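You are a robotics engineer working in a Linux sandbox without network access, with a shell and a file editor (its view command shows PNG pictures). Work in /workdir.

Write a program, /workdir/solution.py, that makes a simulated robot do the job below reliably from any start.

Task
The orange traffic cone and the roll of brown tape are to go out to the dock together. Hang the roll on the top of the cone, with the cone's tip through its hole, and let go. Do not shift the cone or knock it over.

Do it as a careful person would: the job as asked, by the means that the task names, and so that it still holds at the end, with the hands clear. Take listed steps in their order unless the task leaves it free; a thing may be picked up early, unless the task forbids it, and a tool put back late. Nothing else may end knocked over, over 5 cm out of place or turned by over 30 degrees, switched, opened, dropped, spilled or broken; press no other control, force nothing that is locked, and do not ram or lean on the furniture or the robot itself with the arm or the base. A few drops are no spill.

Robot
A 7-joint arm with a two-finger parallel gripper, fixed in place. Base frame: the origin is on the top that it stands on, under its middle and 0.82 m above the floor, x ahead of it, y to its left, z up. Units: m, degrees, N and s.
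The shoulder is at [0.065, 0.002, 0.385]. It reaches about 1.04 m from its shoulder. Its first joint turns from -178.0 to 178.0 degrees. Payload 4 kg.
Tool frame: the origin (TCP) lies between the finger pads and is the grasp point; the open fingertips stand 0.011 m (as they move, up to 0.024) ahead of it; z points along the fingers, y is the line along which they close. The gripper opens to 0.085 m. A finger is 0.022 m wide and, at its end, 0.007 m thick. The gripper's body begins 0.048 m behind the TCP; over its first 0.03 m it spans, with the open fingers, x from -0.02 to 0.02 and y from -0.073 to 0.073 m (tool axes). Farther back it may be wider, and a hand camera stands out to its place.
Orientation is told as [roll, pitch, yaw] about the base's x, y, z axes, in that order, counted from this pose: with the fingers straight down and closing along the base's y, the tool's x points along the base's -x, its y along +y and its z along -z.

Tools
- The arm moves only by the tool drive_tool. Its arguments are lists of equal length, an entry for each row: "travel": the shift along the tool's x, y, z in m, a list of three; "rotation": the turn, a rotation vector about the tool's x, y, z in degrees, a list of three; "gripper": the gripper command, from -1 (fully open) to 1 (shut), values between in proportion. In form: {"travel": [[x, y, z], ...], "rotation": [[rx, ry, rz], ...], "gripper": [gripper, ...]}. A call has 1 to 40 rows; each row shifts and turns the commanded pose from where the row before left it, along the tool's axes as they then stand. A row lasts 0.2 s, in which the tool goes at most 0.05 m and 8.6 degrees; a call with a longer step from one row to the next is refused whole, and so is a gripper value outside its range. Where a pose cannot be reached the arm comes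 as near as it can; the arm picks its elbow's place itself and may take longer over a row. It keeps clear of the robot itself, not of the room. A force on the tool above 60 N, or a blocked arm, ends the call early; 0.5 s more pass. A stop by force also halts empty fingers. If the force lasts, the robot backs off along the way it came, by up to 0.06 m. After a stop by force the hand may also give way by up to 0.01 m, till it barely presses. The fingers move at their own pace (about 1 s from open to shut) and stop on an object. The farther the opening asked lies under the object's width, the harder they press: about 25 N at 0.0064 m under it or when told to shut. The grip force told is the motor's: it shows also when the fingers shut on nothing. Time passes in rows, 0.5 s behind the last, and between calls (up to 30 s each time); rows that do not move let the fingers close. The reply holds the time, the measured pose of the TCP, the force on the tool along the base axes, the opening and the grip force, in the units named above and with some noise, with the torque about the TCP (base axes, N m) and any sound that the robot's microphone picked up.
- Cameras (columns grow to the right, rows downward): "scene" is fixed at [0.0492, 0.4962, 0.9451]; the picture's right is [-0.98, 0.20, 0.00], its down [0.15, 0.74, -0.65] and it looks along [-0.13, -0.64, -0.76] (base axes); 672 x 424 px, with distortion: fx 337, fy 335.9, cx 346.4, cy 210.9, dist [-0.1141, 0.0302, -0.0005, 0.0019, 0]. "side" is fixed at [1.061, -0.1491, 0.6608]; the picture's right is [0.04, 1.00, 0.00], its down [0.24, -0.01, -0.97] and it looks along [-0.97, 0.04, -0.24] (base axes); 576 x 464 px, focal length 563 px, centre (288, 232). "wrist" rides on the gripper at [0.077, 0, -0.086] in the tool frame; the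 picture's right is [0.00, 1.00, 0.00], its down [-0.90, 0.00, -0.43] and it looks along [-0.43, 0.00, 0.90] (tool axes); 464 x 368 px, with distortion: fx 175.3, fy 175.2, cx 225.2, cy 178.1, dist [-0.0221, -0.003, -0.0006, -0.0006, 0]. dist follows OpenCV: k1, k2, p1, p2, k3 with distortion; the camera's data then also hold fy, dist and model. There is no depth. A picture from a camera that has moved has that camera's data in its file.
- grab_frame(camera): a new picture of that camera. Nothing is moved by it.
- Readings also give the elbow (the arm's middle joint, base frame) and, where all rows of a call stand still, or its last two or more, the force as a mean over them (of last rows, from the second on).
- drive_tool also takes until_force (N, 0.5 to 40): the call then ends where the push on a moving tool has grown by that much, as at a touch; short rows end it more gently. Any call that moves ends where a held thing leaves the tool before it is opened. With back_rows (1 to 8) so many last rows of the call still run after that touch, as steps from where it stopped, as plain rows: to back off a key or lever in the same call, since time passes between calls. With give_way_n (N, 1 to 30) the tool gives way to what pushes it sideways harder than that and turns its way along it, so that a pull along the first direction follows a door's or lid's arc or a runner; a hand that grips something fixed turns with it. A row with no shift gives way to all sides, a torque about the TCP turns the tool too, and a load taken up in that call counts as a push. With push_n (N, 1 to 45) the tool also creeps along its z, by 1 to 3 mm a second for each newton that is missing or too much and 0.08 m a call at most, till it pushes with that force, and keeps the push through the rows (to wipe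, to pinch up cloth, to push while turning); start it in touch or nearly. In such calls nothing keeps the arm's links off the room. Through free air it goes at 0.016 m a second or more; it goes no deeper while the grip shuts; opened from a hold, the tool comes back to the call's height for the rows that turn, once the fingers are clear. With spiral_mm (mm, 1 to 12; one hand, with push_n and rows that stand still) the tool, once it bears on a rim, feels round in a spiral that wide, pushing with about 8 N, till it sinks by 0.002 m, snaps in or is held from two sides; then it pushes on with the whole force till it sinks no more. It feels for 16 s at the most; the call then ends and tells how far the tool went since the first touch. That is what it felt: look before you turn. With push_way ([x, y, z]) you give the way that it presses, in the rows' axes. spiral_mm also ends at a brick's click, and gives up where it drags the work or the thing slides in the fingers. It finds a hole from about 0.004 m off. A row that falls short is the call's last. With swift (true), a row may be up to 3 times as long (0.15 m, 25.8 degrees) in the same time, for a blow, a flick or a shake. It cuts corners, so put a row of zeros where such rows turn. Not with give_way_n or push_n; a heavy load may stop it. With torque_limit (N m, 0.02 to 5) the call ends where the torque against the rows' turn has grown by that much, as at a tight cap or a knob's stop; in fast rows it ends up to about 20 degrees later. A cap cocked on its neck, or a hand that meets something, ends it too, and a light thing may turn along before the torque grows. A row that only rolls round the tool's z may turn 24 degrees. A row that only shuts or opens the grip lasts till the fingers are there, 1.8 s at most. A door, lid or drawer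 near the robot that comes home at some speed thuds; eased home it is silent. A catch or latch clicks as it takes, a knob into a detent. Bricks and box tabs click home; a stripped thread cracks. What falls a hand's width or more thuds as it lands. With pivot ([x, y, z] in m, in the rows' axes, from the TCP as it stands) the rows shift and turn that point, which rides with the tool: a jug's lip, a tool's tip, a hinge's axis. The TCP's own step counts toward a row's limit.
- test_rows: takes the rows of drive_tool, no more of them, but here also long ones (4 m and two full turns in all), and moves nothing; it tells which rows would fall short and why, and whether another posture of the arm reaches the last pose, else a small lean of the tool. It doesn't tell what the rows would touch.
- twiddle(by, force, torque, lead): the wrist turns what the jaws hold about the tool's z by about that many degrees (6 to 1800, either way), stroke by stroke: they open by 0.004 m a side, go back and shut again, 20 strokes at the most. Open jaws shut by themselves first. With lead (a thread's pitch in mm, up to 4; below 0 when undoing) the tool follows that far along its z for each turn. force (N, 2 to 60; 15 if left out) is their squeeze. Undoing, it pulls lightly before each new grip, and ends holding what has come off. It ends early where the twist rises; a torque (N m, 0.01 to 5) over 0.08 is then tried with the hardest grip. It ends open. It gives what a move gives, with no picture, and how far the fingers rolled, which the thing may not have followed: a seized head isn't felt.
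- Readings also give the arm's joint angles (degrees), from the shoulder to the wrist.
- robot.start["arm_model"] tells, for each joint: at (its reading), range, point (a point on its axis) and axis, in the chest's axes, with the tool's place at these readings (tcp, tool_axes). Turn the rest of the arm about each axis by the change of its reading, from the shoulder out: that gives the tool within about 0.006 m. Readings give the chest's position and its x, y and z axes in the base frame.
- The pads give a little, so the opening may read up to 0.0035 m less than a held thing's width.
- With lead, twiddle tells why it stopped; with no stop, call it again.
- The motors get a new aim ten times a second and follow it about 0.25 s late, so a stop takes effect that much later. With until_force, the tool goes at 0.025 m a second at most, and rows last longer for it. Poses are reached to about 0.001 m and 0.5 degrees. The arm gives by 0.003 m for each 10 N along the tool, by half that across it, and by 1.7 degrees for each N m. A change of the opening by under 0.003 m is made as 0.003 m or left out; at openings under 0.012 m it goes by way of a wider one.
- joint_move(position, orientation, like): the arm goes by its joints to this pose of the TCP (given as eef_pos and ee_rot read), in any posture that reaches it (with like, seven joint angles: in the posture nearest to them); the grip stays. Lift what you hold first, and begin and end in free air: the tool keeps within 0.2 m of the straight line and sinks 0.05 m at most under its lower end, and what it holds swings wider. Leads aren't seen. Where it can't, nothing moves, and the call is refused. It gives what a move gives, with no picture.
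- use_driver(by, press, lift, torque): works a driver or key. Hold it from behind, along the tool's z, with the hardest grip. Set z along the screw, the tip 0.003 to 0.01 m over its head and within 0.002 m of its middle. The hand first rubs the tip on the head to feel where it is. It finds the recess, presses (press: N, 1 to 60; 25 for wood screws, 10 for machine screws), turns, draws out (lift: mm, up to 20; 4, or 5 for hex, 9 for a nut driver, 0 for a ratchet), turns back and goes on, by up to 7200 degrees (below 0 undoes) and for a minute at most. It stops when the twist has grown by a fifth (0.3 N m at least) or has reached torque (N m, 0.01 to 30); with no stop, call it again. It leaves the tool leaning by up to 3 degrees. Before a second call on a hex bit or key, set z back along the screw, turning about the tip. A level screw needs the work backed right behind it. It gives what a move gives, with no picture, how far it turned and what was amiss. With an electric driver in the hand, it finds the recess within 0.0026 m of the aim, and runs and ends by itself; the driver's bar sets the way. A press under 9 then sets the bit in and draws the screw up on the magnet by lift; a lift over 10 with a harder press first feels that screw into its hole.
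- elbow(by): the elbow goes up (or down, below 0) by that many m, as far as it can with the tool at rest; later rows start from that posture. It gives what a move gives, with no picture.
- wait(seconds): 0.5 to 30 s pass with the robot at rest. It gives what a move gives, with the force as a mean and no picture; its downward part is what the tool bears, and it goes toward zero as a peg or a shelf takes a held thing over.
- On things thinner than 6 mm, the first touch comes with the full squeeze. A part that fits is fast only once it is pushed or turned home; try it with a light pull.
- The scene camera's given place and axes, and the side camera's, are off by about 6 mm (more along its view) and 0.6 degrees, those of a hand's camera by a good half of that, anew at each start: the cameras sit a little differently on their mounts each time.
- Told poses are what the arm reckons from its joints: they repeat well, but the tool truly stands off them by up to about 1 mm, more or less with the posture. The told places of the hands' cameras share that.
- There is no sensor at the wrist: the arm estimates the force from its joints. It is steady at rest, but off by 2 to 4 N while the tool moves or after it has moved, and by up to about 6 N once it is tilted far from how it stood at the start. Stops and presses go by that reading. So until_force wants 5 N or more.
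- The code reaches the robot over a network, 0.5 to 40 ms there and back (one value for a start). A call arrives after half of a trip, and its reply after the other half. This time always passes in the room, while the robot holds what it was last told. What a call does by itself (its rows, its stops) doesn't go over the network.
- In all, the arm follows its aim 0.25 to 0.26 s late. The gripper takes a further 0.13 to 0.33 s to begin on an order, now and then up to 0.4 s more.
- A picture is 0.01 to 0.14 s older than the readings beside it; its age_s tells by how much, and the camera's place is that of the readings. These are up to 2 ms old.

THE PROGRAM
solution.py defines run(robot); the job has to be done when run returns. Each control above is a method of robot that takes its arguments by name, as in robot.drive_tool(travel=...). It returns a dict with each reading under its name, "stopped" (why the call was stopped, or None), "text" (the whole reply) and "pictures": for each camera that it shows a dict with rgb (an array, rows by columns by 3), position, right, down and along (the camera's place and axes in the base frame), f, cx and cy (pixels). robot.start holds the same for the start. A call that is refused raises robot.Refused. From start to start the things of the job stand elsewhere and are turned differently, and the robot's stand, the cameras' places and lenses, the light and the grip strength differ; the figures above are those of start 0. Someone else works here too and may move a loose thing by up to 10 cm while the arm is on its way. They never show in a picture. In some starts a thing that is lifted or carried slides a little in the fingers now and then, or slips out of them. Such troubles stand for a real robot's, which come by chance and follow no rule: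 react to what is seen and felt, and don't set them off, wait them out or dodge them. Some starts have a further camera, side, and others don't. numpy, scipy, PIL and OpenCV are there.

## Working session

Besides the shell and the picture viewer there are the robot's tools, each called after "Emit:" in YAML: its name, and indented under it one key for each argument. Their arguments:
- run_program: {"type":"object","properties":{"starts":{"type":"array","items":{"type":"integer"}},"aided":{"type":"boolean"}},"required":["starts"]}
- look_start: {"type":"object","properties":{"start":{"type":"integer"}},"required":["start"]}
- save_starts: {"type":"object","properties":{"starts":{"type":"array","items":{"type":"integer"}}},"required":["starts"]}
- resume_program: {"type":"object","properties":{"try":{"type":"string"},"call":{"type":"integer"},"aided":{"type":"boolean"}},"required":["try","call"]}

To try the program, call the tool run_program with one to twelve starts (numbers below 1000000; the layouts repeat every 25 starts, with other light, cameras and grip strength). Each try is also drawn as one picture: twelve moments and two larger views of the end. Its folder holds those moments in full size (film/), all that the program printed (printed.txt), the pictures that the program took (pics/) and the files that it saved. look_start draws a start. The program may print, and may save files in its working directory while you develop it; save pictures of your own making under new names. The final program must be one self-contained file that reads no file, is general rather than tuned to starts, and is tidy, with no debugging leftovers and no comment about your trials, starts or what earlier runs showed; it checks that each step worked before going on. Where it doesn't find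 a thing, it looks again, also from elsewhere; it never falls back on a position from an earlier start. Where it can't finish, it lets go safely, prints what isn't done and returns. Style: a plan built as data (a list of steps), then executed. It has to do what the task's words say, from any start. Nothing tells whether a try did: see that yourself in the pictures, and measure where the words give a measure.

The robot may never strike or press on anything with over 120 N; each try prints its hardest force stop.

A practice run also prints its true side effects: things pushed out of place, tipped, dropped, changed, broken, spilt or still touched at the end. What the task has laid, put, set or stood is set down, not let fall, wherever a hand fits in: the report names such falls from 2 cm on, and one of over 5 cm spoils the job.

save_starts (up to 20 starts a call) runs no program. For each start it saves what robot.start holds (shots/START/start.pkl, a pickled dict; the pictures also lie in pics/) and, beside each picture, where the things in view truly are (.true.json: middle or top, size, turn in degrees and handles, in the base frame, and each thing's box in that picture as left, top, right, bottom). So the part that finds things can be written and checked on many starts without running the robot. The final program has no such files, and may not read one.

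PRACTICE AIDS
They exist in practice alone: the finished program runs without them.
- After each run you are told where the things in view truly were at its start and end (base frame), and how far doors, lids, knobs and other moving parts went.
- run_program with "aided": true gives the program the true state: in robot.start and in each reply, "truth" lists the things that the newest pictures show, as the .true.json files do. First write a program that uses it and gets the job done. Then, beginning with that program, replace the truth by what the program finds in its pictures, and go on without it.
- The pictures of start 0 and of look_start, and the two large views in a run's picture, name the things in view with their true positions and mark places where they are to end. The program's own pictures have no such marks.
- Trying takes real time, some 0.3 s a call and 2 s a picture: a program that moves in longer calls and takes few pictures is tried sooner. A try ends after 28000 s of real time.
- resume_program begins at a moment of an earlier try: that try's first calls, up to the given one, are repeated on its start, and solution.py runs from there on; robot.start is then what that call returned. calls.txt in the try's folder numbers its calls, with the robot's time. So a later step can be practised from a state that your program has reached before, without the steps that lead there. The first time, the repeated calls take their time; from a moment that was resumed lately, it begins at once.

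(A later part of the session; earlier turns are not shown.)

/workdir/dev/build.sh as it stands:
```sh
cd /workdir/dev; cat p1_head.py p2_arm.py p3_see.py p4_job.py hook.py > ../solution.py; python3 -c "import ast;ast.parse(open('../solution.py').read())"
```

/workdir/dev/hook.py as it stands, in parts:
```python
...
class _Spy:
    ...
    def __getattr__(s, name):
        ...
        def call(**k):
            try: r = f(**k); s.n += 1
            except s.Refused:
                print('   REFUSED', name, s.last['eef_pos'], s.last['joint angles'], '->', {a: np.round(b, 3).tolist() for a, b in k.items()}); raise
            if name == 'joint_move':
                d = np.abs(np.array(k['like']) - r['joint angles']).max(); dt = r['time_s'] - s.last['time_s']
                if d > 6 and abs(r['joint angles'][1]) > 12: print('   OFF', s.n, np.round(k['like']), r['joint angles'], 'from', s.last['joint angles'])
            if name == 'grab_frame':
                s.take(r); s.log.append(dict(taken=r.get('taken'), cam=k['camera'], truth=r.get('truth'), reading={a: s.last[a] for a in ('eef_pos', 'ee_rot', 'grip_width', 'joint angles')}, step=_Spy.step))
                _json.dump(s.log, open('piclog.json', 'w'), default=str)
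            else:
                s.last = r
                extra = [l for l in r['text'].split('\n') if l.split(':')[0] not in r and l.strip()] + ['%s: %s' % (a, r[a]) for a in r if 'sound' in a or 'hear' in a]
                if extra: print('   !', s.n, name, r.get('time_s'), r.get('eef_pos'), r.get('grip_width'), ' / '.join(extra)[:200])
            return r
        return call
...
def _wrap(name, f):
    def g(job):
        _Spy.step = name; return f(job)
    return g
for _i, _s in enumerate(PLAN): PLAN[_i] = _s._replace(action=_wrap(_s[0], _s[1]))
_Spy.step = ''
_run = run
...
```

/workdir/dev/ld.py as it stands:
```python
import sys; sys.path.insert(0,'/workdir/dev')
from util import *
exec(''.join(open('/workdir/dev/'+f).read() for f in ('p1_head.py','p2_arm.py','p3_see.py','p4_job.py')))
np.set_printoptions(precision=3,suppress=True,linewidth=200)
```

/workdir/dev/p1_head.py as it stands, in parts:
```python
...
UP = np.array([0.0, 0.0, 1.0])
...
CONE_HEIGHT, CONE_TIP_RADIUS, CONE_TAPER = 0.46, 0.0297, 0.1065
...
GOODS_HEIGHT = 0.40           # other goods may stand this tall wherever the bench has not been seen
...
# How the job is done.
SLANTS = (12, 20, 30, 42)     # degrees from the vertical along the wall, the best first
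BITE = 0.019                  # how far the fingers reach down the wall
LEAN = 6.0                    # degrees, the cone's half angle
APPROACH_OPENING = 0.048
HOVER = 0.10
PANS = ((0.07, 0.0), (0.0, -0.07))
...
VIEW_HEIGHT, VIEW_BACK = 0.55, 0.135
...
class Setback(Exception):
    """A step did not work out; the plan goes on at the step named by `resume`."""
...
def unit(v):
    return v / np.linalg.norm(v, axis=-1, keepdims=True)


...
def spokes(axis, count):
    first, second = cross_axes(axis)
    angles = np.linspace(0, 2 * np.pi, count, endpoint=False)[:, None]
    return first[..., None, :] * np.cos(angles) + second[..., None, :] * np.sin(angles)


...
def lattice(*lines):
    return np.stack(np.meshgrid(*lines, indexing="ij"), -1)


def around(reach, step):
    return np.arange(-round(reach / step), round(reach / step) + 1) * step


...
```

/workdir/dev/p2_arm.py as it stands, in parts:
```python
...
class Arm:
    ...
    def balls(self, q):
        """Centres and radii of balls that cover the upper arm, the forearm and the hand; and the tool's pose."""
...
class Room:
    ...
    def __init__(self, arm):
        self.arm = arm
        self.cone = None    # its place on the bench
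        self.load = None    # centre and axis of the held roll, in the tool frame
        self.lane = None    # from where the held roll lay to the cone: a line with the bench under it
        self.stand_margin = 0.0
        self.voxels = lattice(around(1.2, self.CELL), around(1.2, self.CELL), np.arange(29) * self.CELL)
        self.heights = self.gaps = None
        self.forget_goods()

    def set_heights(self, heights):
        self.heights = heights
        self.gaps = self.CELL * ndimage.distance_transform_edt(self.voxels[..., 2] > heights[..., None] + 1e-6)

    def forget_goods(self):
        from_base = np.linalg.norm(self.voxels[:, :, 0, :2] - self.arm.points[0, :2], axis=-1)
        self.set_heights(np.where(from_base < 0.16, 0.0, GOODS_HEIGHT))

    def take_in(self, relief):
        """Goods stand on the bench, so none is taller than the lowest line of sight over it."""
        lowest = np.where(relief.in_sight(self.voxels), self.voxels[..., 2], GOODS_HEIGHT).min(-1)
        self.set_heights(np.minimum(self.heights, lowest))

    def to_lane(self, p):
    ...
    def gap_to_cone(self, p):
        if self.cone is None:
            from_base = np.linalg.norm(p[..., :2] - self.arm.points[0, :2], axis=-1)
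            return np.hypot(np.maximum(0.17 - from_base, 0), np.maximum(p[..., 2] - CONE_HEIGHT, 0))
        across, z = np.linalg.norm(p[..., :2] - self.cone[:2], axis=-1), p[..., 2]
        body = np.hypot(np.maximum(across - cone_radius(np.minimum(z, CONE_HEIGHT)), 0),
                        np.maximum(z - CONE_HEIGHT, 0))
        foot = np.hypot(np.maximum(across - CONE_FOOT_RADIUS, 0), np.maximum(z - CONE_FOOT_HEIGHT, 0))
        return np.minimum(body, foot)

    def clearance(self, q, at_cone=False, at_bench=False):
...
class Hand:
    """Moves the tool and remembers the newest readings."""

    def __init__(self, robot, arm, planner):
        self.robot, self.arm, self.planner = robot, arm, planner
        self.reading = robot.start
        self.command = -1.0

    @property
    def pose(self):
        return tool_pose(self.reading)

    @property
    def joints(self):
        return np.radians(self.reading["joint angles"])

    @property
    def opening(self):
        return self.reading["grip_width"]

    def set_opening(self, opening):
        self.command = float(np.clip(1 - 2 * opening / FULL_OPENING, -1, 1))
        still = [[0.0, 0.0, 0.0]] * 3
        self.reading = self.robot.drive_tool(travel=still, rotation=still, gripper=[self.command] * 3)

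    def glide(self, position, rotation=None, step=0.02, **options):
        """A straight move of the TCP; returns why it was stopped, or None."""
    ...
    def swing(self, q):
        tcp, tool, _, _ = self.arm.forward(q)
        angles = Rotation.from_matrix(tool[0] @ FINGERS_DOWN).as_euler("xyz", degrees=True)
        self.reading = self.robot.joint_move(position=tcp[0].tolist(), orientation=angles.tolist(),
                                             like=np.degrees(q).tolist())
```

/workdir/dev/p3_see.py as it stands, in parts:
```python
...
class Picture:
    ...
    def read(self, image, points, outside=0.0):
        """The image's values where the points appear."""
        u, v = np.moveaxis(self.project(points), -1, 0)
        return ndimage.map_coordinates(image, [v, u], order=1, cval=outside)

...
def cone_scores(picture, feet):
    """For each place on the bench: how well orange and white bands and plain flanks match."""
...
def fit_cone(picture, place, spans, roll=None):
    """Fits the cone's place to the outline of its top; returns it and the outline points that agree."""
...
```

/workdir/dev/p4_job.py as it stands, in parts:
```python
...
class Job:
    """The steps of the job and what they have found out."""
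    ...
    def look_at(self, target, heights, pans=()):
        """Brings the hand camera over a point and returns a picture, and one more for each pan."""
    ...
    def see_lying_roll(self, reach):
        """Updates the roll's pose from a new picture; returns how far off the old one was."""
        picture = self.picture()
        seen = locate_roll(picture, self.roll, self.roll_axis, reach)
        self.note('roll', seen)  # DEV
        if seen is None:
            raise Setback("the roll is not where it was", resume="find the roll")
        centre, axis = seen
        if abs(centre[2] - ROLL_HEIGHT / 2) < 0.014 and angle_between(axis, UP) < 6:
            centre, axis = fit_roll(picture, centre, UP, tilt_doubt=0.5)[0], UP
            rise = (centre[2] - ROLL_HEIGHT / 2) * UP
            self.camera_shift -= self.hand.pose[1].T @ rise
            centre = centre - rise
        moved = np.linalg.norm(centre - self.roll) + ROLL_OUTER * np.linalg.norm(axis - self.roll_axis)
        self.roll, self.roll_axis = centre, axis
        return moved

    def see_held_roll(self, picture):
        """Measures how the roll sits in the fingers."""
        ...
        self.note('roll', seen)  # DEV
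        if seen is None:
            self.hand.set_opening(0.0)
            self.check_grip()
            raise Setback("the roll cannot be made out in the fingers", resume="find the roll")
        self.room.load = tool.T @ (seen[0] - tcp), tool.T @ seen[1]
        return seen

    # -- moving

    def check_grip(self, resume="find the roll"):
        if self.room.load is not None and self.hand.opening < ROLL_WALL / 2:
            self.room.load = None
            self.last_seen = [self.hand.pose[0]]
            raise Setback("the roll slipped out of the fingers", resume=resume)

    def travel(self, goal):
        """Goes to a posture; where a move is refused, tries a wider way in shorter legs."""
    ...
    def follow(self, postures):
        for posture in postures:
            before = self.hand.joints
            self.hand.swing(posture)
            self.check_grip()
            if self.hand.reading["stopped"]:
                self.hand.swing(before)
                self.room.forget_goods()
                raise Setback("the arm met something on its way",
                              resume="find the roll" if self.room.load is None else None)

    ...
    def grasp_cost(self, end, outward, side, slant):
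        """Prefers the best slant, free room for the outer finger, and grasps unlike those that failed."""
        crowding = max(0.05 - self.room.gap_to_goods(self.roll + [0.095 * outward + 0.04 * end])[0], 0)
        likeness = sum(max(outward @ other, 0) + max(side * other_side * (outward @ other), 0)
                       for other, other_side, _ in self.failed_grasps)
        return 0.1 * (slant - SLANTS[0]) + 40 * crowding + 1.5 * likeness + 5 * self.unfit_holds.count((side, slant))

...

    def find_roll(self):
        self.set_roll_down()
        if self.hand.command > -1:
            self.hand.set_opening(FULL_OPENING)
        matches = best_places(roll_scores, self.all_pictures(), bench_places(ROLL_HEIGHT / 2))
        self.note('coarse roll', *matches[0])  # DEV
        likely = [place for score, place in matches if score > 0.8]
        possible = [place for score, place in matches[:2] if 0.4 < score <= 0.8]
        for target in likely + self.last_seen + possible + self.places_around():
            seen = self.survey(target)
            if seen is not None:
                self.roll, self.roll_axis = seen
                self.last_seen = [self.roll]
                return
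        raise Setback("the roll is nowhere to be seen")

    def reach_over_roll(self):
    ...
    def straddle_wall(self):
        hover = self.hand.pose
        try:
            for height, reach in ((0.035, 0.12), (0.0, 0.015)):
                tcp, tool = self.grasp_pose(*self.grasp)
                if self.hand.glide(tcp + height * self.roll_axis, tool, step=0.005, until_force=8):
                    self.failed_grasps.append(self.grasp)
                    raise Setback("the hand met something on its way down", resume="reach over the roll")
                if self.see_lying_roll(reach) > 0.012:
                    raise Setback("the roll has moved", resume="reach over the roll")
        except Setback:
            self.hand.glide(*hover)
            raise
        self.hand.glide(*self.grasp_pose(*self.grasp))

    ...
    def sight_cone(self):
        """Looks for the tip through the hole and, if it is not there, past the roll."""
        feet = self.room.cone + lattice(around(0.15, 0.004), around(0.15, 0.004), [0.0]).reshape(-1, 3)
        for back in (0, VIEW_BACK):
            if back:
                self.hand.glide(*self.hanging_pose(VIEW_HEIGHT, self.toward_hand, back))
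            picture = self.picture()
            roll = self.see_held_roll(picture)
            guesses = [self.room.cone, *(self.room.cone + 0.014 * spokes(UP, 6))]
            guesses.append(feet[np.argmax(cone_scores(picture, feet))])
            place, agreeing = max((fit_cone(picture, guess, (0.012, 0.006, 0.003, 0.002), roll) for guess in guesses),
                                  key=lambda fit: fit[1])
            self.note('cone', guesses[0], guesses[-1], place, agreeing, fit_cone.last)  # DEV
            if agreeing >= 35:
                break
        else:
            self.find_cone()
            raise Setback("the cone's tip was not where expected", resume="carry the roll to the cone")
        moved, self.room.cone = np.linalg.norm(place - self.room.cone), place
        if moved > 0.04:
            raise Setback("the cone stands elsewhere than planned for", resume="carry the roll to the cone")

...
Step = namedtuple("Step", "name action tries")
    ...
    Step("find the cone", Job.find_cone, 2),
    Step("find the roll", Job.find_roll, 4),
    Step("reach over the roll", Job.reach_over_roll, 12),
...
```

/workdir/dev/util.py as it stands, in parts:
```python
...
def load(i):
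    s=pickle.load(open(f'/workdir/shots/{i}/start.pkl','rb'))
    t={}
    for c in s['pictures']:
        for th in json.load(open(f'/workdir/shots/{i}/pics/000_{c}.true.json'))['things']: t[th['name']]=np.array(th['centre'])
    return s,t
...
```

```bash
cd /workdir/dev; python3 - <<'E'
def rep(p, *pairs):
    s=open(p).read()
    for a,b in pairs:
        assert s.count(a)==1,(p,a,s.count(a))
        s=s.replace(a,b)
    open(p,'w').write(s)
rep('p1_head.py',
 ("APPROACH_OPENING = 0.048\n","CONE_MARGIN = 0.02            # for the error in the cone's measured place\nAPPROACH_OPENING = 0.048\n"))
rep('p2_arm.py',
 ("        self.stand_margin = 0.0\n","        self.stand_margin, self.cone_margin = 0.0, CONE_MARGIN\n"),
 ("""        self.heights = self.gaps = None
        self.forget_goods()
""","""        from_base = np.linalg.norm(self.voxels[:, :, 0, :2] - arm.points[0, :2], axis=-1)
        self.known = np.where(from_base < 0.16, 0.0, GOODS_HEIGHT)
        self.gaps = self.gaps_over(self.known)
"""),
 ("""    def set_heights(self, heights):
        self.heights = heights
        self.gaps = self.CELL * ndimage.distance_transform_edt(self.voxels[..., 2] > heights[..., None] + 1e-6)

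    def forget_goods(self):
        from_base = np.linalg.norm(self.voxels[:, :, 0, :2] - self.arm.points[0, :2], axis=-1)
        self.set_heights(np.where(from_base < 0.16, 0.0, GOODS_HEIGHT))
""","""    def gaps_over(self, heights):
        return self.CELL * ndimage.distance_transform_edt(self.voxels[..., 2] > heights[..., None] + 1e-6)

    def distrust(self):
        \"\"\"After a touch: keeps farther from the cone, and lets the next survey map the goods anew.\"\"\"
        self.cone_margin += 0.01
        self.heights = self.unseen
"""),
 ("""        self.known = np.where(from_base < 0.16, 0.0, GOODS_HEIGHT)
        self.gaps = self.gaps_over(self.known)
""","""        self.heights = self.unseen = np.where(from_base < 0.16, 0.0, GOODS_HEIGHT)
        self.gaps = self.gaps_over(self.heights)
"""),
 ("        self.set_heights(np.minimum(self.heights, lowest))\n","        self.heights = np.minimum(self.heights, lowest)\n        self.gaps = self.gaps_over(self.heights)\n"),
 ("        return np.minimum(body, foot)\n","        return np.minimum(body - self.cone_margin, foot)\n"),
 ("""    def set_opening(self, opening):""","""    @property
    def leant(self):
        \"\"\"Whether one of the arm's links touched something in the last move.\"\"\"
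        return "leant on" in self.reading["text"]

    def set_opening(self, opening):"""),
)
rep('p4_job.py',
 ("""        if seen is None:
            raise Setback("the roll is not where it was", resume="find the roll")""","""        if seen is None:
            self.failed_grasps.append(self.grasp)
            raise Setback("the roll is not where it was", resume="find the roll")"""),
 ("""    # -- moving
""","""    def see_tip(self, picture, roll=None):
        \"\"\"The cone's place by the outline of its top, and the number of outline points that agree.\"\"\"
        feet = self.room.cone + lattice(around(0.15, 0.004), around(0.15, 0.004), [0.0]).reshape(-1, 3)
        guesses = [self.room.cone, *(self.room.cone + 0.014 * spokes(UP, 6))]
        guesses.append(feet[np.argmax(cone_scores(picture, feet))])
        fits = [fit_cone(picture, guess, (0.012, 0.006, 0.003, 0.002), roll) for guess in guesses]
        self.note('cone', guesses[0], guesses[-1], *max(fits, key=lambda fit: fit[1]), fit_cone.last)  # DEV
        return max(fits, key=lambda fit: fit[1])

    # -- moving
"""),
 ("""            if self.hand.reading["stopped"]:
                self.hand.swing(before)
                self.room.forget_goods()
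""","""            if self.hand.reading["stopped"] or self.hand.leant:
                self.room.distrust()
                self.hand.swing(before)
"""),
 ("""    def find_roll(self):""","""    def measure_cone(self):
        place, agreeing = self.see_tip(self.picture())
        if agreeing < 50:
            for picture in self.look_at(self.room.cone + CONE_HEIGHT * UP, heights=(0.72, 0.8)):
                place, agreeing = self.see_tip(picture)
        if agreeing < 40:
            raise Setback("the cone's tip cannot be made out", resume="find the cone")
        self.room.cone = place

    def find_roll(self):"""),
 ("""                if self.hand.glide(tcp + height * self.roll_axis, tool, step=0.005, until_force=8):
                    self.failed_grasps.append(self.grasp)
""","""                stopped = self.hand.glide(tcp + height * self.roll_axis, tool, step=0.005, until_force=8)
                if self.hand.leant:
                    self.room.distrust()
                    raise Setback("the arm met something on its way down", resume="find the roll")
                if stopped:
                    self.failed_grasps.append(self.grasp)
"""),
 ("""        feet = self.room.cone + lattice(around(0.15, 0.004), around(0.15, 0.004), [0.0]).reshape(-1, 3)
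        for back in (0, VIEW_BACK):""","""        for back in (0, VIEW_BACK):"""),
 ("""            roll = self.see_held_roll(picture)
            guesses = [self.room.cone, *(self.room.cone + 0.014 * spokes(UP, 6))]
            guesses.append(feet[np.argmax(cone_scores(picture, feet))])
            place, agreeing = max((fit_cone(picture, guess, (0.012, 0.006, 0.003, 0.002), roll) for guess in guesses),
                                  key=lambda fit: fit[1])
            self.note('cone', guesses[0], guesses[-1], place, agreeing, fit_cone.last)  # DEV
""","""            place, agreeing = self.see_tip(picture, self.see_held_roll(picture))
"""),
 ("""    Step("find the roll", Job.find_roll, 4),""","""    Step("measure the cone's place", Job.measure_cone, 5),
    Step("find the roll", Job.find_roll, 4),"""),
)
rep('hook.py',
 ("""                extra = [l for l in r['text'].split('\\n') if l.split(':')[0] not in r and l.strip()] + ['%s: %s' % (a, r[a]) for a in r if 'sound' in a or 'hear' in a]
""","""                known = ('time_s', 'eef_pos', 'ee_rot', 'ft_force', 'mean force', 'moment', 'grip_width', 'gripper_force', 'joint angles', 'elbow', 'joints allow', 'chest ', 'stops so far')
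                extra = [l for l in r['text'].split('\\n') if l.strip() and not l.startswith(known)]
                job = _Spy.job
                if job and 'traffic cone' in s.T and _Spy.step not in ('thread the tip through the hole', 'let go', 'draw the hand back', 'check the result'):
                    keep = job.room.cone, job.room.cone_margin; job.room.cone, job.room.cone_margin = np.array(s.T['traffic cone']['centre']), 0
                    cen, rad, _, _ = job.arm.balls(np.radians(r['joint angles'])); g = (job.room.gap_to_cone(cen) - rad)[0, :-6].min(); job.room.cone, job.room.cone_margin = keep
                    if g < 0.03: extra.append('TRUE CONE GAP %.3f' % g)
"""),
 ("_Spy.step = name; return","_Spy.step = name; _Spy.job = job; return"),
 ("_Spy.step = ''","_Spy.step = ''; _Spy.job = None"),
)
E
sh build.sh; cat > t8.py <<'E'
exec(open('/workdir/dev/ld.py').read())
class Fake:
    Refused=RuntimeError
    def __init__(s,st): s.start=st
Job.note=lambda s,*a,**k:None
rng=np.random.default_rng(1)
for n in range(25):
    st,t=load(n);job=Job(Fake(st));job.room.cone=t['traffic cone']*[1,1,0];job.room.gaps=job.room.gaps_over(job.room.heights*0);job.travel=lambda g:None
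    job.hand.set_opening=lambda o:None; job.see_lying_roll=lambda reach:0
    row=[]
    away=unit(t['tape roll']*[1,1,0])
    for d in (0*UP,0.1*away,-0.1*away,0.1*np.cross(UP,away),-0.1*np.cross(UP,away)):
        job.roll=t['tape roll']+d;job.roll_axis=UP
        try: job.reach_over_roll();row.append('%2d %.3f %2.0f'%(job.grasp[2],*job.planner.last[:2]))
        except Setback: row.append('    ---    ')
    print('%2d'%n,t['traffic cone'][:2],t['tape roll'][:2],' | '.join(row))
E
python3 t8.py
```

```text
 0 [ 0.131 -0.396] [0.036 0.255] 12 0.029 16 | 12 0.069 16 |     ---     | 12 0.043 25 | 12 0.020 16
 1 [ 0.353 -0.006] [0.705 0.32 ] 12 0.060 20 | 20 0.074 12 | 12 0.079 15 | 12 0.075 16 | 12 0.080 24
 2 [0.329 0.021] [0.677 0.129] 12 0.064 35 | 30 0.069 31 | 12 0.078 42 | 12 0.060 35 | 12 0.054 29
 3 [ 0.374 -0.002] [0.677 0.156] 12 0.061 33 | 12 0.065 21 | 12 0.066 35 | 12 0.069 31 | 12 0.072 34
 4 [0.317 0.167] [-0.004 -0.366] 12 0.103 39 | 12 0.103 37 | 12 0.103 20 | 12 0.103 38 | 12 0.103 44
 5 [0.306 0.017] [0.73 0.12] 30 0.067 38 | 42 0.046 22 | 12 0.064 37 | 12 0.053 28 | 30 0.059 33
 6 [ 0.407 -0.161] [ 0.557 -0.461] 12 0.063 22 | 12 0.073 11 | 12 0.071 32 | 12 0.066 29 | 12 0.067 22
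 7 [0.436 0.107] [0.729 0.052] 12 0.066 16 | 12 0.063 13 | 12 0.044 25 | 12 0.062 18 | 12 0.103 17
 8 [0.408 0.057] [0.751 0.138] 12 0.060 25 | 30 0.056 20 | 12 0.072 28 | 12 0.069 16 | 12 0.060 20
 9 [0.332 0.04 ] [0.688 0.095] 20 0.063 29 | 30 0.052 29 | 12 0.080 42 | 12 0.060 30 | 12 0.062 28
10 [0.319 0.12 ] [0.704 0.195] 12 0.071 27 | 30 0.070 21 | 12 0.063 30 | 20 0.055 29 | 12 0.061 23
11 [0.223 0.215] [0.309 0.643] 12 0.038 26 | 20 0.034 19 | 12 0.044 40 | 12 0.037 21 | 12 0.036 29
12 [0.535 0.126] [0.87  0.104] 30 0.072 19 | 42 0.052  7 | 12 0.063 20 | 42 0.066 15 | 20 0.060 10
13 [0.417 0.311] [ 0.054 -0.286] 12 0.103 21 | 12 0.103 18 | 20 0.061 13 | 12 0.103 16 | 12 0.103 24
14 [0.349 0.033] [0.784 0.219] 20 0.051 18 | 42 0.051 20 | 12 0.069 27 | 12 0.057 14 | 30 0.053 23
15 [0.503 0.128] [0.894 0.09 ] 30 0.063 17 |     ---     | 12 0.081 16 | 42 0.074 17 | 30 0.077 16
16 [0.277 0.17 ] [0.619 0.176] 12 0.067 26 | 12 0.062 20 | 12 0.067 20 | 12 0.062 32 | 12 0.062 30
17 [0.388 0.018] [0.845 0.083] 30 0.061 24 | 42 0.013 11 | 12 0.063 28 | 20 0.052 15 | 30 0.060 21
18 [0.431 0.052] [0.753 0.252] 12 0.085 21 | 30 0.078 15 | 12 0.064 35 | 12 0.064 15 | 20 0.070 27
19 [0.321 0.105] [0.658 0.049] 12 0.068 30 | 12 0.061 21 | 12 0.063 21 | 12 0.063 28 | 12 0.067 25
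20 [0.299 0.098] [0.71  0.174] 20 0.064 28 | 30 0.051 25 | 12 0.065 30 | 30 0.059 31 | 12 0.064 18
21 [0.408 0.058] [0.686 0.205] 12 0.062 33 | 20 0.064 24 | 12 0.058 30 | 12 0.062 28 | 12 0.063 22
22 [0.338 0.04 ] [0.636 0.06 ] 12 0.066 30 | 20 0.063 29 | 12 0.040 39 | 12 0.062 41 | 12 0.062 30
23 [0.333 0.019] [0.782 0.216] 20 0.053 25 | 42 0.053 20 | 12 0.063 32 | 12 0.058 15 | 30 0.055 24
24 [0.281 0.093] [0.741 0.131] 20 0.062 30 | 42 0.068 25 | 12 0.064 36 | 30 0.052 27 | 12 0.066 19
```

```bash
cd /workdir/dev; python3 - <<'E'
import glob,json,numpy as np
np.set_printoptions(precision=3,suppress=True)
for f in sorted(glob.glob('/workdir/runs/01[4-9]*/piclog.json')):
    L=json.load(open(f));c=[]
    for l in L:
        if l['step'].startswith(('lift','carry')): break
        c+=[(t['centre'],l['step']) for t in (l.get('truth') or []) if t['name']=='tape roll']
    if not c: continue
    p=np.array([x[0] for x in c]);k=np.nonzero(np.linalg.norm(np.diff(p,axis=0),axis=1)>0.01)[0]
    for i in k: print(f.split('/')[3],p[i],p[i+1],'d %.3f r %.3f->%.3f'%(np.linalg.norm(p[i+1]-p[i]),np.hypot(*p[i,:2]),np.hypot(*p[i+1,:2])),c[i][1],'|',c[i+1][1])
E
```

```text
014_start14 [0.784 0.219 0.024] [0.737 0.248 0.024] d 0.055 r 0.814->0.778 reach over the roll | straddle its wall
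014_start8 [0.751 0.138 0.024] [0.802 0.067 0.024] d 0.087 r 0.764->0.805 reach over the roll | straddle its wall
015_start20 [0.71  0.174 0.024] [0.75  0.13  0.024] d 0.059 r 0.731->0.761 reach over the roll | straddle its wall
015_start23 [0.782 0.216 0.024] [0.729 0.281 0.024] d 0.084 r 0.811->0.781 reach over the roll | straddle its wall
015_start23 [0.729 0.281 0.024] [0.623 0.245 0.024] d 0.112 r 0.781->0.669 straddle its wall | find the roll
015_start26 [0.705 0.32  0.024] [0.782 0.354 0.024] d 0.084 r 0.774->0.858 reach over the roll | straddle its wall
015_start27 [0.677 0.129 0.024] [0.635 0.095 0.024] d 0.054 r 0.689->0.642 reach over the roll | straddle its wall
016_start30 [0.73  0.12  0.024] [0.746 0.125 0.024] d 0.017 r 0.740->0.756 straddle its wall | find the roll
016_start32 [0.729 0.052 0.024] [ 0.747 -0.019  0.024] d 0.073 r 0.731->0.747 reach over the roll | straddle its wall
016_start36 [0.309 0.643 0.024] [0.284 0.656 0.024] d 0.028 r 0.713->0.715 straddle its wall | find the roll
017_start16 [0.619 0.176 0.024] [0.545 0.148 0.024] d 0.079 r 0.644->0.565 reach over the roll | straddle its wall
017_start16 [0.545 0.148 0.024] [0.528 0.142 0.024] d 0.018 r 0.565->0.547 straddle its wall | find the roll
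017_start17 [0.845 0.083 0.024] [0.757 0.107 0.024] d 0.091 r 0.849->0.765 reach over the roll | straddle its wall
017_start17 [0.754 0.102 0.024] [0.731 0.102 0.024] d 0.023 r 0.761->0.738 straddle its wall | find the roll
017_start21 [0.686 0.205 0.024] [0.712 0.259 0.024] d 0.060 r 0.716->0.758 reach over the roll | straddle its wall
017_start21 [0.712 0.259 0.024] [0.724 0.284 0.024] d 0.028 r 0.758->0.778 straddle its wall | reach over the roll
017_start7 [0.729 0.052 0.024] [0.631 0.096 0.024] d 0.107 r 0.731->0.638 straddle its wall | find the roll
017_start9 [0.688 0.095 0.024] [0.645 0.132 0.024] d 0.057 r 0.695->0.658 reach over the roll | straddle its wall
018_start17 [0.845 0.083 0.024] [ 0.856 -0.016  0.024] d 0.100 r 0.849->0.856  | 
018_start17 [ 0.856 -0.016  0.024] [ 0.855 -0.016  0.124] d 0.100 r 0.856->0.855  | 
018_start17 [ 0.855 -0.016  0.124] [ 0.856 -0.016  0.024] d 0.100 r 0.855->0.856  | 
018_start17 [ 0.855 -0.014  0.024] [ 0.855 -0.015  0.124] d 0.100 r 0.855->0.855  | 
018_start17 [ 0.855 -0.015  0.124] [ 0.855 -0.014  0.024] d 0.100 r 0.855->0.855  | 
018_start17 [ 0.855 -0.014  0.024] [0.853 0.107 0.026] d 0.121 r 0.855->0.860  | 
018_start17 [0.854 0.106 0.025] [0.86  0.094 0.024] d 0.013 r 0.861->0.865  | 
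018_start17 [0.858 0.092 0.024] [0.858 0.091 0.124] d 0.100 r 0.863->0.863  | 
018_start17 [0.858 0.091 0.124] [0.846 0.096 0.024] d 0.101 r 0.863->0.851  | 
018_start17 [0.844 0.093 0.025] [0.848 0.092 0.121] d 0.096 r 0.849->0.853  | 
018_start17 [0.848 0.092 0.121] [0.846 0.09  0.024] d 0.097 r 0.853->0.851  | 
018_start17 [0.845 0.088 0.024] [0.843 0.078 0.024] d 0.010 r 0.850->0.847  | 
018_start17 [0.841 0.075 0.024] [0.842 0.075 0.123] d 0.099 r 0.844->0.845  | 
018_start17 [0.842 0.075 0.123] [0.842 0.076 0.024] d 0.099 r 0.845->0.845  | 
018_start17 [0.839 0.075 0.024] [0.838 0.074 0.124] d 0.100 r 0.842->0.841  | 
018_start17 [0.838 0.074 0.124] [0.839 0.075 0.024] d 0.100 r 0.841->0.842  | 
018_start17 [0.837 0.071 0.024] [0.836 0.071 0.121] d 0.097 r 0.840->0.839  | 
018_start17 [0.836 0.071 0.121] [0.861 0.052 0.024] d 0.102 r 0.839->0.863  | 
018_start17 [0.858 0.051 0.024] [0.858 0.051 0.126] d 0.102 r 0.860->0.860  | 
018_start17 [0.858 0.051 0.126] [0.858 0.05  0.024] d 0.102 r 0.860->0.859  | 
018_start17 [0.854 0.049 0.024] [0.854 0.049 0.125] d 0.101 r 0.855->0.855  | 
018_start19 [0.658 0.049 0.024] [ 0.647 -0.021  0.024] d 0.071 r 0.660->0.647  | 
018_start19 [ 0.645 -0.028  0.024] [ 0.673 -0.093  0.024] d 0.071 r 0.646->0.679  | 
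018_start19 [ 0.667 -0.093  0.025] [ 0.667 -0.094  0.123] d 0.098 r 0.673->0.674  | 
018_start19 [ 0.667 -0.094  0.123] [ 0.667 -0.094  0.024] d 0.099 r 0.674->0.674  | 
018_start19 [ 0.661 -0.092  0.024] [ 0.661 -0.091  0.124] d 0.100 r 0.667->0.667  | 
018_start19 [ 0.661 -0.091  0.124] [ 0.66  -0.092  0.024] d 0.100 r 0.667->0.666  | 
018_start19 [ 0.652 -0.092  0.024] [ 0.652 -0.092  0.118] d 0.094 r 0.658->0.658  | 
018_start19 [ 0.652 -0.092  0.118] [ 0.653 -0.094  0.024] d 0.094 r 0.658->0.660  | 
018_start19 [ 0.647 -0.094  0.024] [ 0.648 -0.096  0.124] d 0.100 r 0.654->0.655  | 
018_start19 [ 0.648 -0.096  0.124] [ 0.646 -0.094  0.024] d 0.100 r 0.655->0.653  | 
018_start19 [ 0.64  -0.093  0.025] [ 0.639 -0.093  0.125] d 0.100 r 0.647->0.646  | 
018_start19 [ 0.639 -0.093  0.125] [ 0.64  -0.094  0.024] d 0.101 r 0.646->0.647  | 
018_start19 [ 0.633 -0.092  0.024] [ 0.634 -0.092  0.125] d 0.101 r 0.640->0.641  | 
018_start19 [ 0.634 -0.092  0.125] [ 0.633 -0.093  0.024] d 0.101 r 0.641->0.640  | 
018_start19 [ 0.625 -0.092  0.024] [ 0.625 -0.092  0.125] d 0.101 r 0.632->0.632  | 
018_start19 [ 0.625 -0.092  0.125] [ 0.627 -0.091  0.024] d 0.101 r 0.632->0.634  | 
018_start19 [ 0.622 -0.092  0.024] [ 0.622 -0.092  0.124] d 0.100 r 0.629->0.629  | 
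018_start19 [ 0.622 -0.092  0.124] [ 0.623 -0.092  0.024] d 0.100 r 0.629->0.630  | 
018_start19 [ 0.617 -0.095  0.025] [ 0.617 -0.094  0.126] d 0.101 r 0.624->0.624  | 
018_start19 [ 0.617 -0.094  0.126] [ 0.617 -0.095  0.024] d 0.102 r 0.624->0.624  | 
018_start19 [ 0.613 -0.096  0.024] [ 0.61  -0.26  -0.787] d 0.827 r 0.620->0.663  | 
018_start30 [0.73  0.12  0.024] [0.698 0.206 0.024] d 0.092 r 0.740->0.728  | 
018_start30 [0.685 0.215 0.024] [0.69  0.246 0.027] d 0.032 r 0.718->0.733  | 
018_start30 [0.69  0.246 0.024] [0.692 0.293 0.024] d 0.047 r 0.733->0.751  | 
018_start30 [0.691 0.289 0.024] [0.693 0.289 0.124] d 0.100 r 0.749->0.751  | 
018_start30 [0.693 0.289 0.124] [0.691 0.289 0.024] d 0.100 r 0.751->0.749  | 
018_start30 [0.69  0.287 0.024] [0.689 0.286 0.125] d 0.101 r 0.747->0.746  | 
018_start30 [0.689 0.286 0.125] [0.689 0.286 0.024] d 0.101 r 0.746->0.746  | 
018_start30 [0.687 0.283 0.024] [0.693 0.283 0.118] d 0.094 r 0.743->0.749  | 
018_start30 [0.693 0.283 0.118] [0.693 0.282 0.024] d 0.094 r 0.749->0.748  | 
018_start30 [0.691 0.279 0.024] [0.693 0.278 0.124] d 0.100 r 0.745->0.747  | 
018_start30 [0.693 0.278 0.124] [0.693 0.279 0.024] d 0.100 r 0.747->0.747  | 
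018_start30 [0.69  0.276 0.025] [0.7   0.276 0.117] d 0.093 r 0.743->0.752  | 
018_start30 [0.7   0.276 0.117] [0.705 0.276 0.024] d 0.093 r 0.752->0.757  | 
018_start30 [0.702 0.275 0.024] [0.701 0.325 0.024] d 0.050 r 0.754->0.773  | 
018_start30 [0.698 0.322 0.025] [0.7   0.319 0.12 ] d 0.095 r 0.769->0.769  | 
018_start30 [0.7   0.319 0.12 ] [0.701 0.32  0.024] d 0.096 r 0.769->0.771  | 
018_start30 [0.698 0.318 0.024] [0.697 0.318 0.124] d 0.100 r 0.767->0.766  | 
018_start30 [0.697 0.318 0.124] [0.698 0.318 0.024] d 0.100 r 0.766->0.767  | 
018_start30 [0.696 0.314 0.024] [0.696 0.313 0.123] d 0.099 r 0.764->0.763  | 
018_start35 [0.702 0.196 0.024] [0.702 0.197 0.124] d 0.100 r 0.729->0.729  | 
018_start35 [0.702 0.197 0.124] [0.703 0.196 0.024] d 0.100 r 0.729->0.730  | 
018_start35 [0.702 0.198 0.024] [0.716 0.183 0.024] d 0.021 r 0.729->0.739  | 
018_start35 [0.717 0.182 0.024] [0.716 0.183 0.124] d 0.100 r 0.740->0.739  | 
018_start35 [0.716 0.183 0.124] [0.717 0.183 0.024] d 0.100 r 0.739->0.740  | 
018_start35 [0.719 0.182 0.025] [0.72  0.182 0.125] d 0.100 r 0.742->0.743  | 
018_start35 [0.72  0.182 0.125] [0.72  0.182 0.024] d 0.101 r 0.743->0.743  | 
018_start35 [0.72  0.182 0.024] [0.719 0.182 0.125] d 0.101 r 0.743->0.742  | 
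018_start35 [0.719 0.182 0.125] [0.72  0.182 0.024] d 0.101 r 0.742->0.743  | 
018_start35 [0.722 0.182 0.024] [0.723 0.182 0.124] d 0.100 r 0.745->0.746  | 
018_start35 [0.723 0.182 0.124] [0.722 0.181 0.024] d 0.100 r 0.746->0.744  | 
018_start35 [0.723 0.181 0.024] [0.722 0.181 0.124] d 0.100 r 0.745->0.744  | 
018_start35 [0.722 0.181 0.124] [0.723 0.182 0.024] d 0.100 r 0.744->0.746  | 
018_start35 [0.725 0.181 0.025] [0.726 0.181 0.125] d 0.100 r 0.747->0.748  | 
018_start35 [0.726 0.181 0.125] [0.725 0.18  0.024] d 0.101 r 0.748->0.747  | 
018_start35 [0.726 0.179 0.024] [0.726 0.18  0.125] d 0.101 r 0.748->0.748  | 
018_start35 [0.726 0.18  0.125] [0.726 0.179 0.024] d 0.101 r 0.748->0.748  | 
018_start35 [0.729 0.178 0.024] [0.729 0.178 0.124] d 0.100 r 0.750->0.750  | 
018_start35 [0.729 0.178 0.124] [0.729 0.177 0.024] d 0.100 r 0.750->0.750  | 
018_start35 [0.731 0.177 0.024] [0.73  0.176 0.124] d 0.100 r 0.752->0.751  | 
018_start35 [0.73  0.176 0.124] [0.731 0.176 0.024] d 0.100 r 0.751->0.752  | 
018_start35 [0.735 0.176 0.025] [0.735 0.175 0.124] d 0.099 r 0.756->0.756  | 
018_start41 [0.618 0.175 0.024] [0.516 0.241 0.027] d 0.122 r 0.642->0.570  | 
018_start41 [0.514 0.246 0.024] [0.514 0.245 0.124] d 0.100 r 0.570->0.569  | 
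018_start41 [0.514 0.245 0.124] [0.52  0.238 0.024] d 0.100 r 0.569->0.572  | 
018_start41 [0.519 0.24  0.024] [0.535 0.241 0.024] d 0.016 r 0.572->0.587  | 
018_start41 [0.536 0.241 0.024] [0.535 0.242 0.125] d 0.101 r 0.588->0.587  | 
018_start41 [0.535 0.242 0.125] [0.536 0.242 0.024] d 0.101 r 0.587->0.588  | 
018_start41 [0.535 0.242 0.024] [0.535 0.243 0.127] d 0.103 r 0.587->0.588  | 
018_start41 [0.535 0.243 0.127] [0.535 0.242 0.024] d 0.103 r 0.588->0.587  | 
018_start41 [0.538 0.241 0.024] [0.537 0.241 0.124] d 0.100 r 0.590->0.589  | 
018_start41 [0.537 0.241 0.124] [0.538 0.241 0.024] d 0.100 r 0.589->0.590  | 
018_start41 [0.542 0.239 0.024] [0.543 0.24  0.124] d 0.100 r 0.592->0.594  | 
018_start41 [0.543 0.24  0.124] [0.542 0.239 0.024] d 0.100 r 0.594->0.592  | 
018_start41 [0.544 0.238 0.024] [0.565 0.219 0.027] d 0.028 r 0.594->0.606  | 
018_start41 [0.565 0.219 0.027] [0.552 0.221 0.024] d 0.013 r 0.606->0.595  | 
018_start41 [0.555 0.22  0.025] [0.556 0.22  0.126] d 0.101 r 0.597->0.598  | 
018_start41 [0.556 0.22  0.126] [0.549 0.228 0.024] d 0.103 r 0.598->0.594  | 
018_start41 [0.55  0.227 0.024] [0.55  0.226 0.125] d 0.101 r 0.595->0.595  | 
018_start41 [0.55  0.226 0.125] [0.55  0.227 0.024] d 0.101 r 0.595->0.595  | 
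018_start41 [0.553 0.227 0.025] [0.554 0.227 0.125] d 0.100 r 0.598->0.599  | 
018_start7 [0.729 0.052 0.024] [0.747 0.101 0.024] d 0.052 r 0.731->0.754  | 
018_start7 [0.75  0.106 0.024] [0.749 0.108 0.124] d 0.100 r 0.757->0.757  | 
018_start7 [0.749 0.108 0.124] [0.75  0.107 0.024] d 0.100 r 0.757->0.758  | 
018_start7 [0.752 0.113 0.024] [0.752 0.113 0.124] d 0.100 r 0.760->0.760  | 
018_start7 [0.752 0.113 0.124] [0.752 0.114 0.024] d 0.100 r 0.760->0.761  | 
018_start7 [0.754 0.12  0.024] [0.752 0.119 0.124] d 0.100 r 0.763->0.761  | 
018_start7 [0.752 0.119 0.124] [0.754 0.119 0.024] d 0.100 r 0.761->0.763  | 
018_start7 [0.756 0.127 0.024] [0.756 0.128 0.124] d 0.100 r 0.767->0.767  | 
018_start7 [0.756 0.128 0.124] [0.757 0.128 0.024] d 0.100 r 0.767->0.768  | 
018_start7 [0.759 0.134 0.024] [0.758 0.136 0.125] d 0.101 r 0.771->0.770  | 
018_start7 [0.758 0.136 0.125] [0.761 0.136 0.024] d 0.101 r 0.770->0.773  | 
018_start7 [0.761 0.142 0.024] [0.762 0.143 0.125] d 0.101 r 0.774->0.775  | 
018_start7 [0.762 0.143 0.125] [0.761 0.142 0.024] d 0.101 r 0.775->0.774  | 
018_start7 [0.762 0.147 0.024] [0.762 0.148 0.125] d 0.101 r 0.776->0.776  | 
018_start7 [0.762 0.148 0.125] [0.762 0.147 0.024] d 0.101 r 0.776->0.776  | 
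018_start7 [0.762 0.153 0.024] [0.762 0.153 0.123] d 0.099 r 0.777->0.777  | 
018_start7 [0.762 0.153 0.123] [0.762 0.154 0.024] d 0.099 r 0.777->0.777  | 
018_start7 [0.762 0.158 0.024] [0.762 0.159 0.125] d 0.101 r 0.778->0.778  | 
018_start7 [0.762 0.159 0.125] [0.786 0.185 0.024] d 0.107 r 0.778->0.807  | 
018_start7 [0.787 0.19  0.025] [0.793 0.194 0.116] d 0.091 r 0.810->0.816  | 
018_start7 [0.793 0.194 0.116] [0.795 0.197 0.024] d 0.092 r 0.816->0.819  | 
018_start7 [0.8   0.2   0.024] [0.799 0.199 0.125] d 0.101 r 0.825->0.823  | 
018_start7 [0.799 0.199 0.125] [0.801 0.199 0.024] d 0.101 r 0.823->0.825  | 
018_start7 [0.803 0.207 0.024] [0.83  0.155 0.024] d 0.059 r 0.829->0.844  | 
019_start42 [0.845 0.083 0.024] [0.895 0.103 0.024] d 0.054 r 0.849->0.901 reach over the roll | straddle its wall
019_start47 [0.636 0.06  0.024] [0.633 0.03  0.024] d 0.030 r 0.639->0.634 straddle its wall | find the roll
019_start48 [0.782 0.216 0.024] [0.864 0.185 0.024] d 0.088 r 0.811->0.884 reach over the roll | reach over the roll
019_start51 [0.705 0.32  0.024] [0.779 0.333 0.024] d 0.075 r 0.774->0.847 reach over the roll | straddle its wall
```

```bash
cd /workdir/dev; sed -i 's/SLANTS = (12, 20, 30, 42)     # degrees from the vertical along the wall, the best first/SLANTS = (12, 20, 30, 42, 55)  # degrees from the vertical along the wall: the less, the surer the hold/' p1_head.py
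sed -i 's/        return 0.1 \* (slant - SLANTS\[0\]) + 40/        return (slant \/ 22) ** 2 + 40/' p4_job.py; grep -n "slant / 22" p4_job.py; python3 t8.py | sed -n '6p;13p;16p;18p'; sh build.sh; echo "SLANTS = (55,)" >> ../solution.py; tail -3 ../solution.py
```

```text
175:        return (slant / 22) ** 2 + 40 * crowding + 1.5 * likeness + 5 * self.unfit_holds.count((side, slant))
 5 [0.306 0.017] [0.73 0.12] 30 0.060 38 | 42 0.052 29 | 12 0.061 34 | 20 0.068 32 | 30 0.058 24
12 [0.535 0.126] [0.87  0.104] 30 0.075 19 | 42 0.059  3 | 12 0.063 20 | 42 0.064 15 | 30 0.075 20
15 [0.503 0.128] [0.894 0.09 ] 30 0.071 15 | 55 0.051 12 | 12 0.062 19 | 42 0.069 17 | 30 0.086 16
17 [0.388 0.018] [0.845 0.083] 30 0.057 20 | 55 0.046 16 | 12 0.059 25 | 30 0.061 21 | 30 0.068 20
def run(robot): _run(_Spy(robot))
fit_cone.last = 0, 0
SLANTS = (55,)
```

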